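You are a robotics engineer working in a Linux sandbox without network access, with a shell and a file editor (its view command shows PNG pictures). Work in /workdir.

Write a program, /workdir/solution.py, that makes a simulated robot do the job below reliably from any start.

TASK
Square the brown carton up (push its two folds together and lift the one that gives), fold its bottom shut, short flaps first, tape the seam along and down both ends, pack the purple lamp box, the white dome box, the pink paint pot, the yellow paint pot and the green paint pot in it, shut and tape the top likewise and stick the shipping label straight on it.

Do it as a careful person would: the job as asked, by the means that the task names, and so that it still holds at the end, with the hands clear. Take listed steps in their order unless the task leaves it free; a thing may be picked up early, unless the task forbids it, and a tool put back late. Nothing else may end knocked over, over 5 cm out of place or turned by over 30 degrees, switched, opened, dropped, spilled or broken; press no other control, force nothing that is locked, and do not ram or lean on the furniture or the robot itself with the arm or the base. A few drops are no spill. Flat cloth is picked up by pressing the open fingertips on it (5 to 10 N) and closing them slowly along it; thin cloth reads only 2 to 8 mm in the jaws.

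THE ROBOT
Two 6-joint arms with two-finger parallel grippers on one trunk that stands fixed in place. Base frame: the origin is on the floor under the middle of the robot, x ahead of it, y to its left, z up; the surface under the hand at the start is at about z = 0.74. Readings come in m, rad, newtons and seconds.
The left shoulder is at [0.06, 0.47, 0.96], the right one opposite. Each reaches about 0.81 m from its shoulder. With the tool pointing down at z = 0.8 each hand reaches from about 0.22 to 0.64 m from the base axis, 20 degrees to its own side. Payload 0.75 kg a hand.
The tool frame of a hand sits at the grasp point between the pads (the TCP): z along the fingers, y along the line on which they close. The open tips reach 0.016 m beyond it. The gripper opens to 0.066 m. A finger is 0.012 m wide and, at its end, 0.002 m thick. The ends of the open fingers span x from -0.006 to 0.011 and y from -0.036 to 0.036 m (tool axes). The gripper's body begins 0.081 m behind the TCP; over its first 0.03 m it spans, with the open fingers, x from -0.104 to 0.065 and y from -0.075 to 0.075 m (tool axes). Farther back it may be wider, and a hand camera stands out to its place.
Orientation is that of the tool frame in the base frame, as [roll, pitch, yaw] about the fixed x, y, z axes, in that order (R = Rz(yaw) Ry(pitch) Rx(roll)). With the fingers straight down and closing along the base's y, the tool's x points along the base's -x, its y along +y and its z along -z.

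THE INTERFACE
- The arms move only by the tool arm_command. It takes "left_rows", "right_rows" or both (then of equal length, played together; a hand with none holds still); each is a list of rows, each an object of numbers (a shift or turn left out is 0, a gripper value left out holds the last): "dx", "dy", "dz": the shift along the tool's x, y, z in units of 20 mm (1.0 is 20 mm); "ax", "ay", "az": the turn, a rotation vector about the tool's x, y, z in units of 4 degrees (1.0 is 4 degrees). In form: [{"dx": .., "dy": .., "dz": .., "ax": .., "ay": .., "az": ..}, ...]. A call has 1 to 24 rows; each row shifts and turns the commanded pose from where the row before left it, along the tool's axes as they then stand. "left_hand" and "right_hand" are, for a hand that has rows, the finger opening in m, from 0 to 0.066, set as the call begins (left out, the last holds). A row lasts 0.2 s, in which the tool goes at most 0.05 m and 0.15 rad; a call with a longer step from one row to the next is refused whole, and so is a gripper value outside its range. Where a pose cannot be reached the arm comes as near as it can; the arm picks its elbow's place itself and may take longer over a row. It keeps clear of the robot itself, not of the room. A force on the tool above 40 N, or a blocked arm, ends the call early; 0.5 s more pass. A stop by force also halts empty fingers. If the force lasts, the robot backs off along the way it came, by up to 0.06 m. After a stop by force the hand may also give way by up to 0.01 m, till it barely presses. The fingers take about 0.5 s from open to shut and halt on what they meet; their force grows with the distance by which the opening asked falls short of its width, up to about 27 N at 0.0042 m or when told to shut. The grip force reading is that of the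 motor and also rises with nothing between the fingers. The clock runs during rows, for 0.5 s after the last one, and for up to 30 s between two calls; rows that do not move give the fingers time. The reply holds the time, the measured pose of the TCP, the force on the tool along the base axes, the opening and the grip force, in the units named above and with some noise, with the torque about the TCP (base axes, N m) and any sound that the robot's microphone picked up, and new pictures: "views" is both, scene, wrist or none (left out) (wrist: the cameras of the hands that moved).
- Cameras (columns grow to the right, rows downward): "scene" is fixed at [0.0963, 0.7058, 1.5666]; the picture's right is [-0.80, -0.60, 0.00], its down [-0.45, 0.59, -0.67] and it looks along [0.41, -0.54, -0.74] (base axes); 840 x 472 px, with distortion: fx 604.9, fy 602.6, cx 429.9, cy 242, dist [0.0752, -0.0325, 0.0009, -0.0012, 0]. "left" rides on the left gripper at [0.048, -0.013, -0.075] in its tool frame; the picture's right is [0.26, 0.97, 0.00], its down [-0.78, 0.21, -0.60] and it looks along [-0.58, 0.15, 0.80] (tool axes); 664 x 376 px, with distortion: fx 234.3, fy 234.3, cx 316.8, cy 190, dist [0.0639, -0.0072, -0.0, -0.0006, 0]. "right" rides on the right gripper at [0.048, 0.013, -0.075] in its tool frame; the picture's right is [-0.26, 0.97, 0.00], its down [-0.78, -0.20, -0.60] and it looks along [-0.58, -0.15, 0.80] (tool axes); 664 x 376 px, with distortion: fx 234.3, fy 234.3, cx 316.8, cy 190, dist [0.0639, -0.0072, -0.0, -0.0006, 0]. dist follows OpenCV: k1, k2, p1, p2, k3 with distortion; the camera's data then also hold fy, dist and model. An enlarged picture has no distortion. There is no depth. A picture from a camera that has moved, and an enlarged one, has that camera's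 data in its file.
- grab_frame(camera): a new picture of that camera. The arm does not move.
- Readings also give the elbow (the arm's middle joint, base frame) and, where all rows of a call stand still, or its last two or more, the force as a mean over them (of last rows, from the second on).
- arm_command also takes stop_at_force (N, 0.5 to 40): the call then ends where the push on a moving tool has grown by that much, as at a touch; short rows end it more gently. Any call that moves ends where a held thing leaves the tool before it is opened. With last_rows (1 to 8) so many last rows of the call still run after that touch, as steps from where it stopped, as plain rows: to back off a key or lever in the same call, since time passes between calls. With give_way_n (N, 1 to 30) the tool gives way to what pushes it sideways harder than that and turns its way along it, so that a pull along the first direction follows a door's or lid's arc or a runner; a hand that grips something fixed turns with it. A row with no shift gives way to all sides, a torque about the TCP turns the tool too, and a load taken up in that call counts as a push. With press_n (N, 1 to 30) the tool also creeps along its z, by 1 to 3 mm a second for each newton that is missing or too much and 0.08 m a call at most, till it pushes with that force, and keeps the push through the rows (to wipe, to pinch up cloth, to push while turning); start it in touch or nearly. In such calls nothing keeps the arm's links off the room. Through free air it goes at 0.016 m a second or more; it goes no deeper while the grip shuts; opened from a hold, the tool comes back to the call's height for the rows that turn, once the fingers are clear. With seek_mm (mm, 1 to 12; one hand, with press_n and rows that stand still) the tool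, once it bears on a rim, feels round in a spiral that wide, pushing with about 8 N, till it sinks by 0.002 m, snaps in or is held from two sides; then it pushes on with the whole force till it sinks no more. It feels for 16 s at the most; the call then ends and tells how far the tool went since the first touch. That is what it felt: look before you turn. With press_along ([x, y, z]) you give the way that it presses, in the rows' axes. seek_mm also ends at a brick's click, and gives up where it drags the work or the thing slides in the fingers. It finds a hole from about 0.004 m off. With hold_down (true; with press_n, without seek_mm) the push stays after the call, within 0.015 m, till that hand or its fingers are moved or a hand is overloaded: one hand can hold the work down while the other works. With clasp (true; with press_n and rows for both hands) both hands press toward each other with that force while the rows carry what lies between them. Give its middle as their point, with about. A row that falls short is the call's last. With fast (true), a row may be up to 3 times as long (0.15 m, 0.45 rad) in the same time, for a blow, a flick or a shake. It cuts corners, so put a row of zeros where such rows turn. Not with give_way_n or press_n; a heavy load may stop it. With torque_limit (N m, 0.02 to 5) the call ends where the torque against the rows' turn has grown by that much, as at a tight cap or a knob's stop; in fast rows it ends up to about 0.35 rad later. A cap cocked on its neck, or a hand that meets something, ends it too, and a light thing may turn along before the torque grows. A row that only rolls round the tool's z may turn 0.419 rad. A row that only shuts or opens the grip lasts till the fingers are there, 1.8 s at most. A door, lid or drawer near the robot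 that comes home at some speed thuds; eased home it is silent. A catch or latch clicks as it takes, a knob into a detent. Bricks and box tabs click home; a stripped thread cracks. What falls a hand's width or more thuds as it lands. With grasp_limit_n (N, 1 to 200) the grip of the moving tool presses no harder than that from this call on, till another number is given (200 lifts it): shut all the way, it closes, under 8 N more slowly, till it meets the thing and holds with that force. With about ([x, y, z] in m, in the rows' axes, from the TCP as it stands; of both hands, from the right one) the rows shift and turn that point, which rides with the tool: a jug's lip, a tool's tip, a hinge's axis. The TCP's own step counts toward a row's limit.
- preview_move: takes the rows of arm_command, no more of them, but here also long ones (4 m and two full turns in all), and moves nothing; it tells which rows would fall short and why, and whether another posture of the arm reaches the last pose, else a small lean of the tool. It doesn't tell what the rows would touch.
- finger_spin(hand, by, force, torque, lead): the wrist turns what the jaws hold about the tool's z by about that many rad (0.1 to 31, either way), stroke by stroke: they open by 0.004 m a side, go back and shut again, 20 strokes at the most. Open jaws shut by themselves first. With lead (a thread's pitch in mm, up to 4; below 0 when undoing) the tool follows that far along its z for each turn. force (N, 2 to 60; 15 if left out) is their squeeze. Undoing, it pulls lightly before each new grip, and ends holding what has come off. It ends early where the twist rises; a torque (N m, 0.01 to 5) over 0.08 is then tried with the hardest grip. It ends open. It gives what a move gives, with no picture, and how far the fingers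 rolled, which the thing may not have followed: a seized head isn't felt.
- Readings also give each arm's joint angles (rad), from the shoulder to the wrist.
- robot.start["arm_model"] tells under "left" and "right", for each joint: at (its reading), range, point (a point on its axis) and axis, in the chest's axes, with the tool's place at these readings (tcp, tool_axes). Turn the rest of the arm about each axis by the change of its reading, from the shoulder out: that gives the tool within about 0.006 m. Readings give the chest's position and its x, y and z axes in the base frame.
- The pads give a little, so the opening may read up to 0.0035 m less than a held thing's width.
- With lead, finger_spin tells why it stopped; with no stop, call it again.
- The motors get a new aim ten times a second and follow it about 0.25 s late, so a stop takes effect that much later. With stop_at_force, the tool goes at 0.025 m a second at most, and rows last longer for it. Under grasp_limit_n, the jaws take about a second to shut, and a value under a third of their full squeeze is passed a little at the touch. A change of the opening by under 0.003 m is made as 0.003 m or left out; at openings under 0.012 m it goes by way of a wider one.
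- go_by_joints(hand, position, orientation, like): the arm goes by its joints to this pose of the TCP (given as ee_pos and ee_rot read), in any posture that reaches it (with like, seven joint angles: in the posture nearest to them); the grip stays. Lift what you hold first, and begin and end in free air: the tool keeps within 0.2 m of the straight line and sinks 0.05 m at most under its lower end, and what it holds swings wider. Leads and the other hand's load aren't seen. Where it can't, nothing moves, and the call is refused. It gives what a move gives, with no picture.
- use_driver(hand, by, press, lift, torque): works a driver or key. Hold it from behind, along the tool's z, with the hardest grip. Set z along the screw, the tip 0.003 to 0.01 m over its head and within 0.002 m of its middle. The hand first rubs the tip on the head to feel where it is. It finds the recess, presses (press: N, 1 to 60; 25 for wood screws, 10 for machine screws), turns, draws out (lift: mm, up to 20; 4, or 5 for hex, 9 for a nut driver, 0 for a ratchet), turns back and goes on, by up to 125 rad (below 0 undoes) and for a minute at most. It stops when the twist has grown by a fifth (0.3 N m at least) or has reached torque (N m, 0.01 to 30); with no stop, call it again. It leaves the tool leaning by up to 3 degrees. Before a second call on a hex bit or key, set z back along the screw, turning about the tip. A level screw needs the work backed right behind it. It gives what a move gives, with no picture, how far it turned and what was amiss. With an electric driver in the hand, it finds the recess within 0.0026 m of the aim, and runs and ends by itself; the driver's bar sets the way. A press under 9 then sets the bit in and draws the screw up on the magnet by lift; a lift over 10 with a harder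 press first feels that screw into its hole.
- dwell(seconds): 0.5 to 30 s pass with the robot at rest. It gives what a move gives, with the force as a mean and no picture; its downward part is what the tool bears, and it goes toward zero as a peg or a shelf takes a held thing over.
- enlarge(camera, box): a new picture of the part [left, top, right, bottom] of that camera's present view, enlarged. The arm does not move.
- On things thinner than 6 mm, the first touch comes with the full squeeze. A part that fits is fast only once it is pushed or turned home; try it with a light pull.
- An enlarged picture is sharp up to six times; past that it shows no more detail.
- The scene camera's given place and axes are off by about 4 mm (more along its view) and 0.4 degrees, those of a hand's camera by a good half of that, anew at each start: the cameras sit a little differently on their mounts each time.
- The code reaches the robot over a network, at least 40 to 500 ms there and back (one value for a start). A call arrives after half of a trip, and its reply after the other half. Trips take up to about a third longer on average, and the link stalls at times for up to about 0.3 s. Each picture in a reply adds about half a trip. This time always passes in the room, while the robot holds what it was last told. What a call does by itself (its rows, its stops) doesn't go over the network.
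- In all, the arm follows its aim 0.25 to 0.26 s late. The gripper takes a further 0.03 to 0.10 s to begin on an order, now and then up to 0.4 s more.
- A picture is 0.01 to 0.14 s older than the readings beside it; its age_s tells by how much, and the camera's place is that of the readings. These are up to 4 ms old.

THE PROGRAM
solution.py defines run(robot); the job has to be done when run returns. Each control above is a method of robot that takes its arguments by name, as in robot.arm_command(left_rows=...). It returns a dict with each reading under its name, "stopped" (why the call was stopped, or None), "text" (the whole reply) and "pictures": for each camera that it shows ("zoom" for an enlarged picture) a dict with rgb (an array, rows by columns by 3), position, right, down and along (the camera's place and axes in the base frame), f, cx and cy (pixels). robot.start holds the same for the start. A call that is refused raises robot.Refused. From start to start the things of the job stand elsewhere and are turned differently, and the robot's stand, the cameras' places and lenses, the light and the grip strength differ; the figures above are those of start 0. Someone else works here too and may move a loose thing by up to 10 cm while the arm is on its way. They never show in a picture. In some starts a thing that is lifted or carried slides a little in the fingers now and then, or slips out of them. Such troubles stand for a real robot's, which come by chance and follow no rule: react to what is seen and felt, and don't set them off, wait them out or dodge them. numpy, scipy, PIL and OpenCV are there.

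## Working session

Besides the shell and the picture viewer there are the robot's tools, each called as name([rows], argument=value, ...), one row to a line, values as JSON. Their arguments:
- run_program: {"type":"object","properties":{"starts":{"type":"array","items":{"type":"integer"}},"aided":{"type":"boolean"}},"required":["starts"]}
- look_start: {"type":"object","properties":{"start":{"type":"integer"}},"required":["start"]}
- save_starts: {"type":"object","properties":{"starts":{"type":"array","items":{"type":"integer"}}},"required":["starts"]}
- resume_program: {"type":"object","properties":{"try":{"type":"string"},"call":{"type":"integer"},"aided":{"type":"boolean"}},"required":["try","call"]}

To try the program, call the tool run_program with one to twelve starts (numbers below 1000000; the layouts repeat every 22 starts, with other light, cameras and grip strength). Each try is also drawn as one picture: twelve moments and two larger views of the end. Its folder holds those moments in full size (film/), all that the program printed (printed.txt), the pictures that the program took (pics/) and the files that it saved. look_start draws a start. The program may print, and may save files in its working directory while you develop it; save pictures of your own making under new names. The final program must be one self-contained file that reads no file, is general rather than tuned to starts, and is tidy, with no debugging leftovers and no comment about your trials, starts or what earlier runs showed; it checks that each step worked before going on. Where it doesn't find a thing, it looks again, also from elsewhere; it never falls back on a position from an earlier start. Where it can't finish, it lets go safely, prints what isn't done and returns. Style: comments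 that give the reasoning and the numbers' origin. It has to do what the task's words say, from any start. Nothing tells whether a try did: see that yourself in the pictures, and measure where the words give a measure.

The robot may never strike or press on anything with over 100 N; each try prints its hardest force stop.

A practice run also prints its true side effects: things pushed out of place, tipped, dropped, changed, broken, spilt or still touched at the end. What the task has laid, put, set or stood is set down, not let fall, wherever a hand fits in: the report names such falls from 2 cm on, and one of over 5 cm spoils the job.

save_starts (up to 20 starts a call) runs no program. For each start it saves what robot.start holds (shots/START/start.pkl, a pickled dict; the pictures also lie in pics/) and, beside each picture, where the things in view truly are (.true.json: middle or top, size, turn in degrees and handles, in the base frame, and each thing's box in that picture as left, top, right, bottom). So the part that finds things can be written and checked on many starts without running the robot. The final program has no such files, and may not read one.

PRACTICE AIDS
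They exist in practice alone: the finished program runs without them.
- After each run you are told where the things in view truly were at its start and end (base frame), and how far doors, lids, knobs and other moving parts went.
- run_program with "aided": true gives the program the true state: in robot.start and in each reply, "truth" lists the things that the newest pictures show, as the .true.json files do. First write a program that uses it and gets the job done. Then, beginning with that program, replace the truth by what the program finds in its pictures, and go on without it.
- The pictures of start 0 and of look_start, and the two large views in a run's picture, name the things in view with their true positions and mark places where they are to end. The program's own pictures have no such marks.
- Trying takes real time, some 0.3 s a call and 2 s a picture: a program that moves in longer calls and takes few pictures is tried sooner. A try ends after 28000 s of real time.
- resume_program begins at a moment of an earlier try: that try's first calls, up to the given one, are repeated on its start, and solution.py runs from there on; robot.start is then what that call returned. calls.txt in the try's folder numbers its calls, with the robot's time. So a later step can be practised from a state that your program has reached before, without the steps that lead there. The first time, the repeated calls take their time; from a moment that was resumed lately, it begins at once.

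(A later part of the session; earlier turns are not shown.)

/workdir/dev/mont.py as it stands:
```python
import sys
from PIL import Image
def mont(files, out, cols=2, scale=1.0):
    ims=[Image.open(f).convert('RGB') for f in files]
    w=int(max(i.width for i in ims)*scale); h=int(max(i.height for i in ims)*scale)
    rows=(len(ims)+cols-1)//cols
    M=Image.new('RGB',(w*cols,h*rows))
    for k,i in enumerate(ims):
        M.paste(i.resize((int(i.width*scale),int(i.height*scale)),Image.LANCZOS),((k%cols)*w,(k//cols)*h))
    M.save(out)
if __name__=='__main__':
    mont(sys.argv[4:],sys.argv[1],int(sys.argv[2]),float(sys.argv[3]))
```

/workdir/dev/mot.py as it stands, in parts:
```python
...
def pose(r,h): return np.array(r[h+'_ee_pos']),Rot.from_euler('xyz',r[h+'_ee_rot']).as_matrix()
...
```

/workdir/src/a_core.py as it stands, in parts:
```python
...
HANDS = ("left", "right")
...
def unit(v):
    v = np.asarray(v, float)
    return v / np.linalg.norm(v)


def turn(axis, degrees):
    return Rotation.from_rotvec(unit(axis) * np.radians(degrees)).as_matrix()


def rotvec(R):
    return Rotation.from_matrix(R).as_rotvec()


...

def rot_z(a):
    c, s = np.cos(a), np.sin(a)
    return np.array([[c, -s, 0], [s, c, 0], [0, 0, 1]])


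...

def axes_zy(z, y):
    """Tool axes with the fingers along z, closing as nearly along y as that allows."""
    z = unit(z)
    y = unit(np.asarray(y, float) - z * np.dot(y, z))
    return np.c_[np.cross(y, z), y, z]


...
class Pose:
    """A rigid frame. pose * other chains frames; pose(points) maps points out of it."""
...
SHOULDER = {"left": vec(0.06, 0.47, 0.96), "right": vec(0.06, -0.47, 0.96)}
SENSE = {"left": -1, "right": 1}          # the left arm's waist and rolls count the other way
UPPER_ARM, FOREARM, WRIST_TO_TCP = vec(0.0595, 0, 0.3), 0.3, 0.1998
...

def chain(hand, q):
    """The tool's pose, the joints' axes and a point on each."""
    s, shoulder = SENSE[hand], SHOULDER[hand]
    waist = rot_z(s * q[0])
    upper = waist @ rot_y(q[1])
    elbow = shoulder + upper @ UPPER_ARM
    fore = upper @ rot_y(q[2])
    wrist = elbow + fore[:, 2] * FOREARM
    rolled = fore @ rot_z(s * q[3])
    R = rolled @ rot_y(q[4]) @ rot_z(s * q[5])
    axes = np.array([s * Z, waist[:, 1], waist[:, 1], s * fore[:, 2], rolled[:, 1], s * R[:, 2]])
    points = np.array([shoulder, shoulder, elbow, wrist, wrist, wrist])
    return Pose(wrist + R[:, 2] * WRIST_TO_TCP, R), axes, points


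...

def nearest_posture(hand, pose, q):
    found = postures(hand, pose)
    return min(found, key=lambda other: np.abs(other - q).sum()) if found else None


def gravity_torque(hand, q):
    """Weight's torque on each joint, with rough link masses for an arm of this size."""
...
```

View /workdir/v/m1.png

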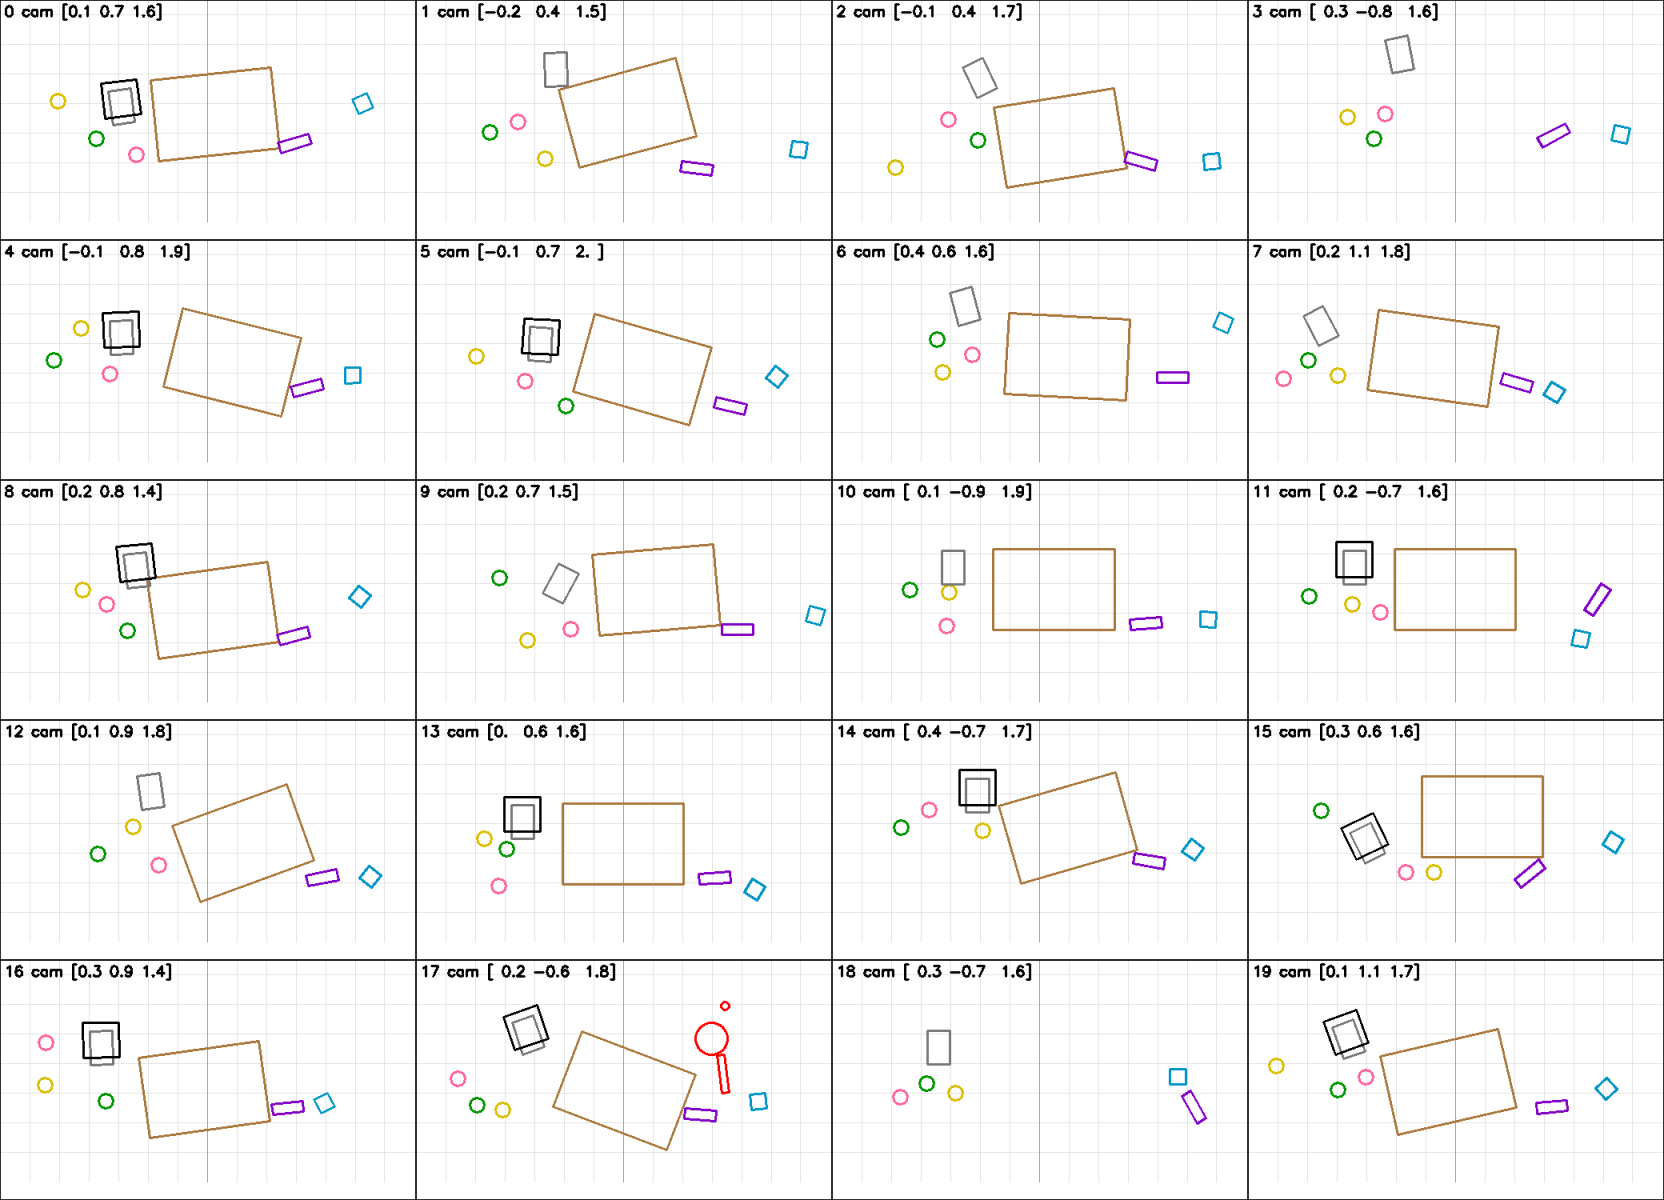

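```bash
cd /workdir && python3 - <<'EOF'
s=open('src/a_core.py').read()
a=s.index('def turn(axis'); b=s.index('def rotvec')
s=s[:a]+'''def turn(axis, degrees):
    x, y, z = unit(axis)
    K, a = np.array([[0, -z, y], [z, 0, -x], [-y, x, 0]]), np.radians(degrees)
    return np.eye(3) + np.sin(a) * K + (1 - np.cos(a)) * K @ K


'''+s[b:]
a=s.index('def rot_z'); b=s.index('def axes_zy')
s=s[:a]+'''def rot_about(i, j, a):
    """The turn of axis i toward axis j by a (rad), for one angle or an array of them."""
    R = np.zeros(np.shape(a) + (3, 3))
    R[..., 3 - i - j, 3 - i - j] = 1
    R[..., i, i] = R[..., j, j] = np.cos(a)
    R[..., j, i] = np.sin(a)
    R[..., i, j] = -R[..., j, i]
    return R


def rot_z(a):
    return rot_about(0, 1, a)


def rot_y(a):
    return rot_about(2, 0, a)


'''+s[b:]
a=s.index('def chain'); b=s.index('def nearest_posture')
s=s[:a]+'''def links(hand, q):
    """Origins and axes of upper arm, forearm, wrist and tool, for one set of angles or many."""
    s, q = SENSE[hand], np.asarray(q, float)
    upper = rot_z(s * q[..., 0]) @ rot_y(q[..., 1])
    elbow = SHOULDER[hand] + upper @ UPPER_ARM
    fore = upper @ rot_y(q[..., 2])
    wrist = elbow + fore[..., 2] * FOREARM
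    rolled = fore @ rot_z(s * q[..., 3])
    R = rolled @ rot_y(q[..., 4]) @ rot_z(s * q[..., 5])
    origins = np.stack([SHOULDER[hand] + 0 * elbow, elbow, wrist, wrist + R[..., 2] * WRIST_TO_TCP], -2)
    return origins, np.stack([upper, fore, rolled, R], -3)


def chain(hand, q):
    """The tool's pose, the joints' axes and a point on each."""
    s, (origins, (upper, fore, rolled, R)) = SENSE[hand], links(hand, q)
    axes = np.array([s * Z, upper[:, 1], upper[:, 1], s * fore[:, 2], rolled[:, 1], s * R[:, 2]])
    return Pose(origins[3], R), axes, origins[[0, 0, 1, 2, 2, 2]]


def forward(hand, q):
    origins, axes = links(hand, q)
    return Pose(origins[3], axes[3])


def inverse(hand, p, R):
    """The two elbow-up joint sets (wrist bent one way or the other) for poses; NaN if too far."""
    s = SENSE[hand]
    w = p - R[..., 2] * WRIST_TO_TCP - SHOULDER[hand]
    upper, kink = np.linalg.norm(UPPER_ARM), np.arctan2(UPPER_ARM[0], UPPER_ARM[2])
    c = ((w * w).sum(-1) - upper ** 2 - FOREARM ** 2) / (2 * upper * FOREARM)
    bend, waist = np.arccos(np.where(np.abs(c) <= 1, c, np.nan)), np.arctan2(w[..., 1], w[..., 0])
    lean = (np.arctan2(np.hypot(w[..., 0], w[..., 1]), w[..., 2])
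            - np.arctan2(FOREARM * np.sin(bend), upper + FOREARM * np.cos(bend)))
    M = np.swapaxes(rot_z(waist) @ rot_y(lean + bend), -1, -2) @ R
    return np.array([np.stack([s * waist, lean - kink, bend + kink, s * np.arctan2(k * M[..., 1, 2], k * M[..., 0, 2]),
                               k * np.arccos(np.clip(M[..., 2, 2], -1, 1)),
                               s * np.arctan2(k * M[..., 2, 1], -k * M[..., 2, 0])], -1) for k in (1, -1)])


def postures(hand, pose):
    return [q for q in inverse(hand, pose.p, pose.R) if np.isfinite(q).all()]


'''+s[b:]
open('src/a_core.py','w').write(s)
EOF
cat > /tmp/t.py <<'EOF'
import sys; sys.path.insert(0,'/workdir/dev')
from dv import *
q=np.random.uniform(-1,1,(5,6))+[0,0,1.4,0,0,0]
for h in HANDS:
    o,a=links(h,q); Q=inverse(h,o[:,3],a[:,3]); print(np.abs(Q-q).max(-1).min(0)); print(gravity_torque(h,q[0]))
EOF
python3 /tmp/t.py; python3 - <<'EOF'
import pickle
st=pickle.load(open('/workdir/shots/11/start.pkl','rb'))
print(st.keys()); print(st['arm_model']['left'].keys()); print(st['text'][:1500])
EOF
```

```text
[0.     0.     0.     3.1416 0.    ]
[0.     1.2069 3.615  0.2541 0.3293 0.    ]
[0.     0.     0.     3.1416 0.    ]
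[0.     1.2069 3.615  0.2541 0.3293 0.    ]
dict_keys(['stopped', 'text', 'clock', 'left_ee_pos', 'left_ee_rot', 'left_force', 'left_wrist_torque', 'left_width', 'left_finger_force', 'left_joint angles', 'left_elbow', 'right_ee_pos', 'right_ee_rot', 'right_force', 'right_wrist_torque', 'right_width', 'right_finger_force', 'right_joint angles', 'right_elbow', 'chest position', 'chest axes', 'pictures', 'arm_model'])
dict_keys(['at', 'range', 'point', 'axis', 'slides', 'tcp', 'tool_axes'])
clock: 0.0
left_ee_pos: [0.3645, 0.2963, 1.0368]
left_ee_rot: [3.135, -0.009, 3.14]
left_force: [-0.1, 0.0, -0.3]
left_wrist_torque: [-0.02, -0.02, -0.02]
left_width: 0.0661
left_finger_force: 0.0
left_joint angles: [0.518, -0.019, 0.0, 1.672, 0.0, 1.501, 0.517]
left_elbow: [0.107, 0.4429, 1.261]
right_ee_pos: [0.2804, -0.0736, 1.065]
right_ee_rot: [-3.131, -0.005, -3.138]
right_force: [0.0, 0.2, 0.5]
right_wrist_torque: [-0.01, -0.02, -0.02]
right_width: 0.0661
right_finger_force: 0.0
right_joint angles: [1.063, 0.351, 0.0, 1.073, 0.0, 1.728, 1.059]
right_elbow: [0.1371, -0.331, 1.2209]
chest position: [-0.0002, 0.0, 0.96]
chest axes: [[1.0, 0.0, 0.0], [0.0, 1.0, 0.0], [0.0, 0.0, 1.0]]
```

```bash
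cd /workdir && python3 dev/mont.py v/m1.png 5 0.42 $(for s in $(seq 0 19); do echo shots/$s/pics/000_scene.png; done)
```

```text
(no output)
```

View /workdir/v/m1.png

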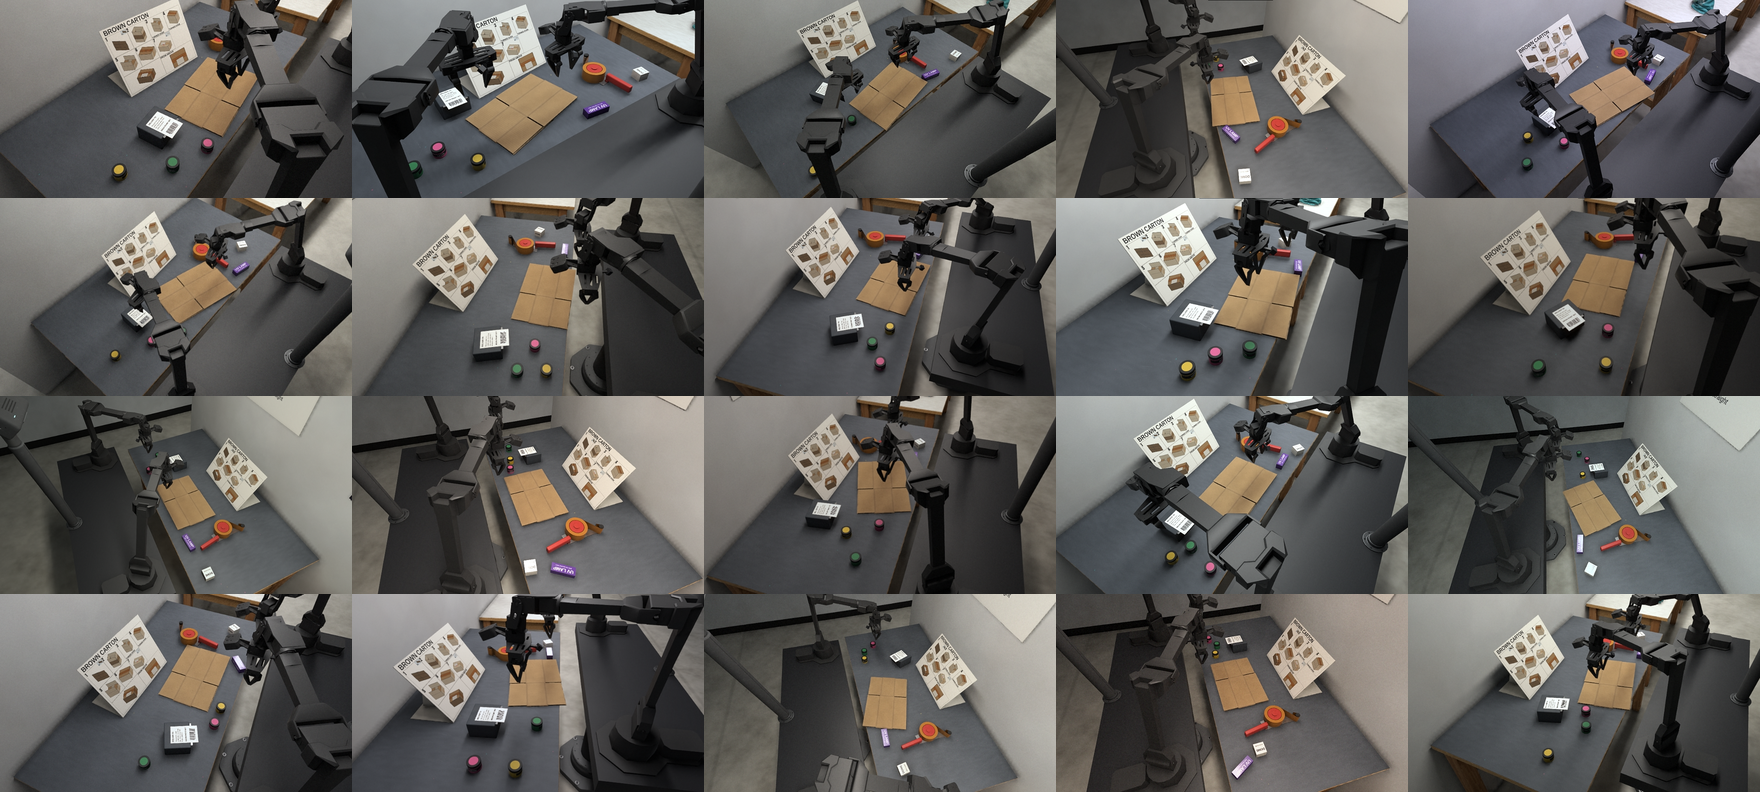

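```bash
cd /workdir; ls; ls src dev st; wc -l src/* dev/*
```

```text
dev
pics
runs
shots
solution.py
src
st
start0
v
dev:
__pycache__
an1.py
an2.py
an3.py
an4.py
dry.py
dv.py
e_flaps.py
e_gun.py
e_stand.py
last.sh
lay.py
lib0.py
mont.py
mot.py

src:
a_core.py
b_rig.py
c_carton.py
d_calib.py

st:
cal.pkl
gun0.pkl
gun1.pkl
gun2.pkl
gun3.pkl
gun4.pkl
gunpress.pkl
gunroll.pkl
gunup.pkl
half.pkl
held.pkl
roof.pkl
short.pkl
short2.pkl
shut.pkl
sq.pkl
sq120.pkl
sq66.pkl
sq9.pkl
sq91.pkl
stood.pkl
wedged.pkl
yawed.pkl
    230 src/a_core.py
    200 src/b_rig.py
     94 src/c_carton.py
    130 src/d_calib.py
      0 dev/__pycache__
     57 dev/an1.py
     46 dev/an2.py
     12 dev/an3.py
     20 dev/an4.py
     13 dev/dry.py
     88 dev/dv.py
     49 dev/e_flaps.py
     25 dev/e_gun.py
     32 dev/e_stand.py
      4 dev/last.sh
     29 dev/lay.py
     68 dev/lib0.py
     12 dev/mont.py
     94 dev/mot.py
   1203 totalwc: dev/__pycache__: Is a directory
```

```bash
cd /workdir; cat src/a_core.py src/b_rig.py
```

```text
import numpy as np
import cv2
from scipy.ndimage import gaussian_filter, map_coordinates
from scipy.optimize import least_squares
from scipy.spatial.transform import Rotation

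X, Y, Z = np.eye(3)
TABLE = 0.74                      # height of the table top, from the job's description
HANDS = ("left", "right")


class Trouble(Exception):
    """A step did not work and could not be put right."""


# ---------------------------------------------------------------- geometry

def vec(*v):
    return np.array(v, float)


def unit(v):
    v = np.asarray(v, float)
    return v / np.linalg.norm(v)


def turn(axis, degrees):
    x, y, z = unit(axis)
    K, a = np.array([[0, -z, y], [z, 0, -x], [-y, x, 0]]), np.radians(degrees)
    return np.eye(3) + np.sin(a) * K + (1 - np.cos(a)) * K @ K


def rotvec(R):
    return Rotation.from_matrix(R).as_rotvec()


def from_rotvec(v):
    return Rotation.from_rotvec(v).as_matrix()


def rot_about(i, j, a):
    """The turn of axis i toward axis j by a (rad), for one angle or an array of them."""
    R = np.zeros(np.shape(a) + (3, 3))
    R[..., 3 - i - j, 3 - i - j] = 1
    R[..., i, i] = R[..., j, j] = np.cos(a)
    R[..., j, i] = np.sin(a)
    R[..., i, j] = -R[..., j, i]
    return R


def rot_z(a):
    return rot_about(0, 1, a)


def rot_y(a):
    return rot_about(2, 0, a)


def axes_zy(z, y):
    """Tool axes with the fingers along z, closing as nearly along y as that allows."""
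    z = unit(z)
    y = unit(np.asarray(y, float) - z * np.dot(y, z))
    return np.c_[np.cross(y, z), y, z]


def axes_zx(z, x):
    z = unit(z)
    x = unit(np.asarray(x, float) - z * np.dot(x, z))
    return np.c_[x, np.cross(z, x), z]


class Pose:
    """A rigid frame. pose * other chains frames; pose(points) maps points out of it."""

    def __init__(self, p=(0, 0, 0), R=None):
        self.p = np.array(p, float)
        self.R = np.eye(3) if R is None else np.array(R, float)

    def __mul__(self, other):
        return Pose(self.p + self.R @ other.p, self.R @ other.R)

    def __call__(self, points):
        return np.asarray(points, float) @ self.R.T + self.p

    def inv(self):
        return Pose(-self.R.T @ self.p, self.R.T)

    def shifted(self, d):
        return Pose(self.p + np.asarray(d, float), self.R)

    def turned(self, axis, degrees, about=None):
        Q = turn(axis, degrees)
        c = self.p if about is None else np.asarray(about, float)
        return Pose(c + Q @ (self.p - c), Q @ self.R)

    def toward(self, other, t):
        return Pose(self.p + (other.p - self.p) * t,
                    self.R @ from_rotvec(rotvec(self.R.T @ other.R) * t))

    def gap(self, other):
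        """Distance (m) and angle (degrees) to another pose."""
        return (np.linalg.norm(other.p - self.p),
                np.degrees(np.linalg.norm(rotvec(self.R.T @ other.R))))


# -------------------------------------------------------------- kinematics
# Link lengths and joint ranges are those of robot.start["arm_model"] with all joints at zero.
# The third of its seven joints is fixed, so six are kept here.

SHOULDER = {"left": vec(0.06, 0.47, 0.96), "right": vec(0.06, -0.47, 0.96)}
SENSE = {"left": -1, "right": 1}          # the left arm's waist and rolls count the other way
UPPER_ARM, FOREARM, WRIST_TO_TCP = vec(0.0595, 0, 0.3), 0.3, 0.1998
JOINT_MIN = vec(-3.054, -1.815, 0.035, -3.054, -1.833, -3.054)
JOINT_MAX = vec(3.054, 1.222, 3.107, 3.054, 2.199, 3.054)


def links(hand, q):
    """Origins and axes of upper arm, forearm, wrist and tool, for one set of angles or many."""
    s, q = SENSE[hand], np.asarray(q, float)
    upper = rot_z(s * q[..., 0]) @ rot_y(q[..., 1])
    elbow = SHOULDER[hand] + upper @ UPPER_ARM
    fore = upper @ rot_y(q[..., 2])
    wrist = elbow + fore[..., 2] * FOREARM
    rolled = fore @ rot_z(s * q[..., 3])
    R = rolled @ rot_y(q[..., 4]) @ rot_z(s * q[..., 5])
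    origins = np.stack([SHOULDER[hand] + 0 * elbow, elbow, wrist, wrist + R[..., 2] * WRIST_TO_TCP], -2)
    return origins, np.stack([upper, fore, rolled, R], -3)


def chain(hand, q):
    """The tool's pose, the joints' axes and a point on each."""
    s, (origins, (upper, fore, rolled, R)) = SENSE[hand], links(hand, q)
    axes = np.array([s * Z, upper[:, 1], upper[:, 1], s * fore[:, 2], rolled[:, 1], s * R[:, 2]])
    return Pose(origins[3], R), axes, origins[[0, 0, 1, 2, 2, 2]]


def forward(hand, q):
    origins, axes = links(hand, q)
    return Pose(origins[3], axes[3])


def inverse(hand, p, R):
    """The two elbow-up joint sets (wrist bent one way or the other) for poses; NaN if too far."""
    s = SENSE[hand]
    w = p - R[..., 2] * WRIST_TO_TCP - SHOULDER[hand]
    upper, kink = np.linalg.norm(UPPER_ARM), np.arctan2(UPPER_ARM[0], UPPER_ARM[2])
    c = ((w * w).sum(-1) - upper ** 2 - FOREARM ** 2) / (2 * upper * FOREARM)
    bend, waist = np.arccos(np.where(np.abs(c) <= 1, c, np.nan)), np.arctan2(w[..., 1], w[..., 0])
    lean = (np.arctan2(np.hypot(w[..., 0], w[..., 1]), w[..., 2])
            - np.arctan2(FOREARM * np.sin(bend), upper + FOREARM * np.cos(bend)))
    M = np.swapaxes(rot_z(waist) @ rot_y(lean + bend), -1, -2) @ R
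    return np.array([np.stack([s * waist, lean - kink, bend + kink, s * np.arctan2(k * M[..., 1, 2], k * M[..., 0, 2]),
                               k * np.arccos(np.clip(M[..., 2, 2], -1, 1)),
                               s * np.arctan2(k * M[..., 2, 1], -k * M[..., 2, 0])], -1) for k in (1, -1)])


def postures(hand, pose):
    return [q for q in inverse(hand, pose.p, pose.R) if np.isfinite(q).all()]


def nearest_posture(hand, pose, q):
    found = postures(hand, pose)
    return min(found, key=lambda other: np.abs(other - q).sum()) if found else None


def gravity_torque(hand, q):
    """Weight's torque on each joint, with rough link masses for an arm of this size."""
    pose, axes, points = chain(hand, q)
    shoulder, elbow, wrist = points[1], points[2], points[3]
    masses = ((1, 0.79, shoulder + (elbow - shoulder) * 0.68), (2, 0.73, elbow + (wrist - elbow) * 0.62),
              (4, 0.67, wrist + pose.R[:, 2] * 0.082))
    torque = np.zeros(6)
    for last, mass, at in masses:
        arm = np.cross(at - points[:last + 1], -9.81 * mass * Z)
        torque[:last + 1] += (axes[:last + 1] * arm).sum(1)
    return torque


# ----------------------------------------------------------------- cameras

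class View:
    """A picture with the place and lens of its camera."""

    def __init__(self, picture, pose=None):
        self.picture = picture
        self.rgb = np.asarray(picture["rgb"])
        self.given = Pose(picture["position"], Rotation.from_matrix(
            np.c_[picture["right"], picture["down"], picture["along"]]).as_matrix())
        self.pose = pose or self.given
        self.focal = vec(picture["f"], picture.get("fy", picture["f"]))
        self.centre = vec(picture["cx"], picture["cy"])
        self.dist = np.array(picture.get("dist", np.zeros(5)), float)
        self.size = vec(self.rgb.shape[1], self.rgb.shape[0])

    def project(self, points, pose=None):
        """Pixels of points; those behind the camera or far outside its field land off the picture."""
        pose = pose or self.pose
        v = (np.atleast_2d(points) - pose.p) @ pose.R
        depth = np.maximum(v[:, 2], 1e-6)
        x, y = np.clip(v[:, 0] / depth, -2, 2), np.clip(v[:, 1] / depth, -2, 2)
        k1, k2, p1, p2, k3 = self.dist
        r2 = np.minimum(x * x + y * y, 4.0)
        g = 1 + r2 * (k1 + r2 * (k2 + r2 * k3))
        uv = np.c_[x * g + 2 * p1 * x * y + p2 * (r2 + 2 * x * x),
                   y * g + p1 * (r2 + 2 * y * y) + 2 * p2 * x * y] * self.focal + self.centre
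        uv[v[:, 2] < 0.005] = -1000
        return uv

    def rays(self, pixels):
        K = np.array([[self.focal[0], 0, self.centre[0]], [0, self.focal[1], self.centre[1]], [0, 0, 1]])
        flat = cv2.undistortPoints(np.asarray(pixels, float).reshape(-1, 1, 2), K, self.dist).reshape(-1, 2)
        d = np.c_[flat, np.ones(len(flat))] @ self.pose.R.T
        return d / np.linalg.norm(d, axis=1, keepdims=True)

    def at_height(self, pixels, z):
        d = self.rays(pixels)
        return self.pose.p + d * ((z - self.pose.p[2]) / d[:, 2])[:, None]

    def inside(self, uv, border=0):
        return ((uv >= border) & (uv <= self.size - 1 - border)).all(-1)

    def sample(self, image, uv):
        return map_coordinates(image, [uv[..., 1], uv[..., 0]], order=1, cval=np.nan)

    def plan(self, image, z, x_range, y_range, cell):
        """The image laid out on the level plane z: rows run along x, columns along y."""
        xs, ys = np.arange(*x_range, cell), np.arange(*y_range, cell)
        grid = np.stack(np.meshgrid(xs, ys, [z], indexing="ij"), -1).reshape(-1, 3)
        uv = self.project(grid).reshape(len(xs), len(ys), 2).astype(np.float32)
        return cv2.remap(image, uv[..., 0], uv[..., 1], cv2.INTER_LINEAR), self.inside(uv)


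# ------------------------------------------------------------------ motion

# A moving joint trails its aim by its friction, and sags under its load; both were measured from
# the readings of slow moves (degrees, and degrees per N m of weight's torque).
FRICTION = np.radians(vec(0.20, 0.65, 0.35, 0.20, 0.27, 0.20))
FRICTION_BY_LOAD = np.radians(vec(0, 0.075, 0.03, 0, 0, 0))
SAG = np.radians(vec(0, 0.21, 0.07, 0.3, 0.3, 0))
OPEN = 0.066


class Arm:
    """One arm. Poses and joint angles here are the true ones: the readings plus `offset`."""

    def __init__(self, hand):
        self.hand = hand
        self.offset = np.zeros(6)     # true joint angles less their readings
        self.mount = Pose()           # the hand camera's true place, in its given frame
        self.q = None                 # joint angles last aimed at
        self.drive = np.zeros(6)      # which way each joint was last driven, from -1 to 1
        self.trim = np.zeros(6)       # further lead, learnt from the readings while settling
        self.sent = None              # the pose that the robot holds as its command
        self.width = OPEN

    @property
    def aim(self):
        return forward(self.hand, self.q)

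    def slack(self, q):
        """How far (rad) the joints are from their stops; a straight elbow counts as a stop."""
        read = q - self.offset
        return min(np.min(read - JOINT_MIN), np.min(JOINT_MAX - read), read[2] - 0.25)

    def solve(self, pose, near=None):
        q = nearest_posture(self.hand, pose, self.q if near is None else near)
        if q is None or self.slack(q) < 0.02:
            raise Trouble(f"the {self.hand} hand cannot reach {np.round(pose.p, 3)}")
        return q

    def command(self, q):
        """The pose to command so that the arm comes to the joint angles q."""
        # A joint's lead swings over within a tenth of a degree of travel the other way.
        self.drive = np.clip(self.drive + (q - self.q) / np.radians(0.1), -1, 1)
        self.q = q
        load = gravity_torque(self.hand, q)
        lead = self.drive * (FRICTION + FRICTION_BY_LOAD * np.abs(load)) - SAG * load + self.trim
        read = np.clip(q - self.offset + lead, JOINT_MIN + 0.005, JOINT_MAX - 0.005)
        read[2] = max(read[2], 0.21)
        return forward(self.hand, read)

    def row(self, q):
        """The row of arm_command that leads on to q (its units are 20 mm and 4 degrees)."""
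        target = self.command(q)
        step, self.sent = self.sent.inv() * target, target
        values = np.r_[step.p / 0.02, np.degrees(rotvec(step.R)) / 4]
        return dict(zip(("dx", "dy", "dz", "ax", "ay", "az"), map(float, values)))


class Rig:
    """Both arms and the cameras, with the errors of their readings taken out."""

    def __init__(self, robot):
        self.robot = robot
        self.arms = {hand: Arm(hand) for hand in HANDS}
        self.left, self.right = self.arms["left"], self.arms["right"]
        self.scene_fix = Pose()       # the scene camera's true place, in its given frame
        self.reply = robot.start
        for arm in self.arms.values():
            arm.q = self.joints(arm.hand)
            arm.width = self.reply[arm.hand + "_width"]

    def call(self, name, **arguments):
        reply = getattr(self.robot, name)(**arguments)
        if "left_ee_pos" in reply:
            self.reply = reply
        return reply

    def read_joints(self, hand):
        pose = Pose(self.reply[hand + "_ee_pos"],
                    Rotation.from_euler("xyz", self.reply[hand + "_ee_rot"]).as_matrix())
        return np.array(self.reply[hand + "_joint angles"], float)[[0, 1, 3, 4, 5, 6]]

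    def joints(self, hand):
        return self.read_joints(hand) + self.arms[hand].offset

    def at(self, hand):
        """Where the tool truly is."""
        return forward(hand, self.joints(hand))

    def opening(self, hand):
        return self.reply[hand + "_width"]

    def jump(self, hand, q):
        """Go by joints. This also makes the robot's command known exactly, which rows never do."""
        arm = self.arms[hand]
        target = arm.command(q)
        like = np.insert(q - arm.offset, 2, 0.0)
        self.call("go_by_joints", hand=hand, position=target.p.tolist(), like=like.tolist(),
                  orientation=Rotation.from_matrix(target.R).as_euler("xyz").tolist())
        arm.sent = target

    def play(self, tracks, widths=None, **options):
        """Run lists of joint angles, one entry to a row of 0.2 s, for one hand or both."""
        count = len(next(iter(tracks.values())))
        size = int(np.ceil(count / np.ceil(count / 24)))
        for first in range(0, count, size):
            arguments = dict(options)
            for hand, track in tracks.items():
                arm = self.arms[hand]
                arguments[hand + "_rows"] = [arm.row(q) for q in track[first:first + size]]
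                if widths and widths.get(hand) is not None:
                    arm.width = arguments[hand + "_hand"] = float(widths[hand])
            if first + size < count:
                arguments.pop("views", None)
            reply = self.call("arm_command", **arguments)
            if reply["stopped"]:
                self.after_stop(tracks, reply)
        return reply

    def after_stop(self, hands, reply):
        for hand in hands:
            arm = self.arms[hand]
            arm.q, arm.sent = self.joints(hand), forward(hand, self.read_joints(hand))
        raise Trouble(f"a move was stopped ({reply['stopped']})")

    def move(self, left=None, right=None, speed=0.15, spin=35, hold=0, widths=None, by_joints=False, **options):
        """Take the hands through poses, in step with each other, easing in and out.

        speed is in m/s and spin in degrees/s. Between poses the tool goes straight, or with
        by_joints the joints do; then joint angles may be given in place of poses."""
        ways = {hand: way if isinstance(way, list) else [way]
                for hand, way in zip(HANDS, (left, right)) if way is not None}
        legs = max([len(way) for way in ways.values()], default=1)
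        for hand in widths or {}:
            ways.setdefault(hand, [self.arms[hand].q])
        fine = {hand: self.trace(hand, way + way[-1:] * (legs - len(way)), by_joints) for hand, way in ways.items()}
        # The time for each fine step is set by whichever hand, or joint, needs longest for it.
        steps = np.full(len(next(iter(fine.values()))) - 1, 1e-6)
        for hand, track in fine.items():
            poses = [forward(hand, q) for q in track]
            gaps = np.array([a.gap(b) for a, b in zip(poses, poses[1:])])
            swing = np.degrees(np.abs(np.diff(track, axis=0)).max(1))
            steps = np.max([steps, gaps[:, 0] / speed, gaps[:, 1] / spin, swing / (1.5 * spin)], axis=0)
        clock = np.r_[0, np.cumsum(steps)]
        rows = int(np.ceil(clock[-1] / 0.2 + 1.2))
        pace = np.ones(rows)
        pace[[0, -1]] = 0.4           # an abrupt start or stop makes the soft joints overshoot
        times = np.r_[np.cumsum(pace) / pace.sum(), np.ones(hold)] * clock[-1]
        tracks = {hand: list(np.array([np.interp(times, clock, joint) for joint in track.T]).T)
                  for hand, track in fine.items()}
        return self.play(tracks, widths, **options)

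    def trace(self, hand, way, by_joints, pieces=16):
        """Joint angles in fine steps along a way, from the present aim on."""
        arm = self.arms[hand]
        track = [arm.q]
        for goal in way:
            begin = track[-1]
            shares = np.arange(1, pieces + 1) / pieces
            if by_joints or not isinstance(goal, Pose):
                end = arm.solve(goal, begin) if isinstance(goal, Pose) else goal
                track += [begin + (end - begin) * t for t in shares]
                continue
            for t in shares:
                track.append(arm.solve(forward(hand, begin).toward(goal, t), track[-1]))
                if np.abs(track[-1] - track[-2]).max() > 1.2:
                    raise Trouble(f"the {hand} wrist would have to flip on its way")
        return np.array(track)

    def grip(self, hand, width, **options):
        self.play({hand: [self.arms[hand].q] * 3}, {hand: width}, **options)
        return self.opening(hand)

    def hand_view(self, hand, picture):
        """A hand camera's picture with the camera's true place."""
        view = View(picture)
        view.hand, view.read, view.opening = hand, self.read_joints(hand), self.opening(hand)
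        view.in_tool = forward(hand, view.read).inv() * view.given
        arm = self.arms[hand]
        view.pose = forward(hand, view.read + arm.offset) * view.in_tool * arm.mount
        return view

    def look(self, camera, around=None):
        """A new picture; with points `around`, one enlarged to just hold them."""
        if around is None:
            picture = self.call("grab_frame", camera=camera)["pictures"][camera]
        else:
            whole = self.view_of(camera, self.robot.start["pictures"][camera])
            uv = whole.project(around)
            low, high = np.maximum(uv.min(0), 0), np.minimum(uv.max(0), whole.size - 1)
            picture = self.call("enlarge", camera=camera, box=[int(v) for v in (*low, *high)])["pictures"]["zoom"]
        return self.view_of(camera, picture)

    def view_of(self, camera, picture):
        if camera != "scene":
            return self.hand_view(camera, picture)
        view = View(picture)
        view.hand, view.pose = None, view.given * self.scene_fix
        return view
```

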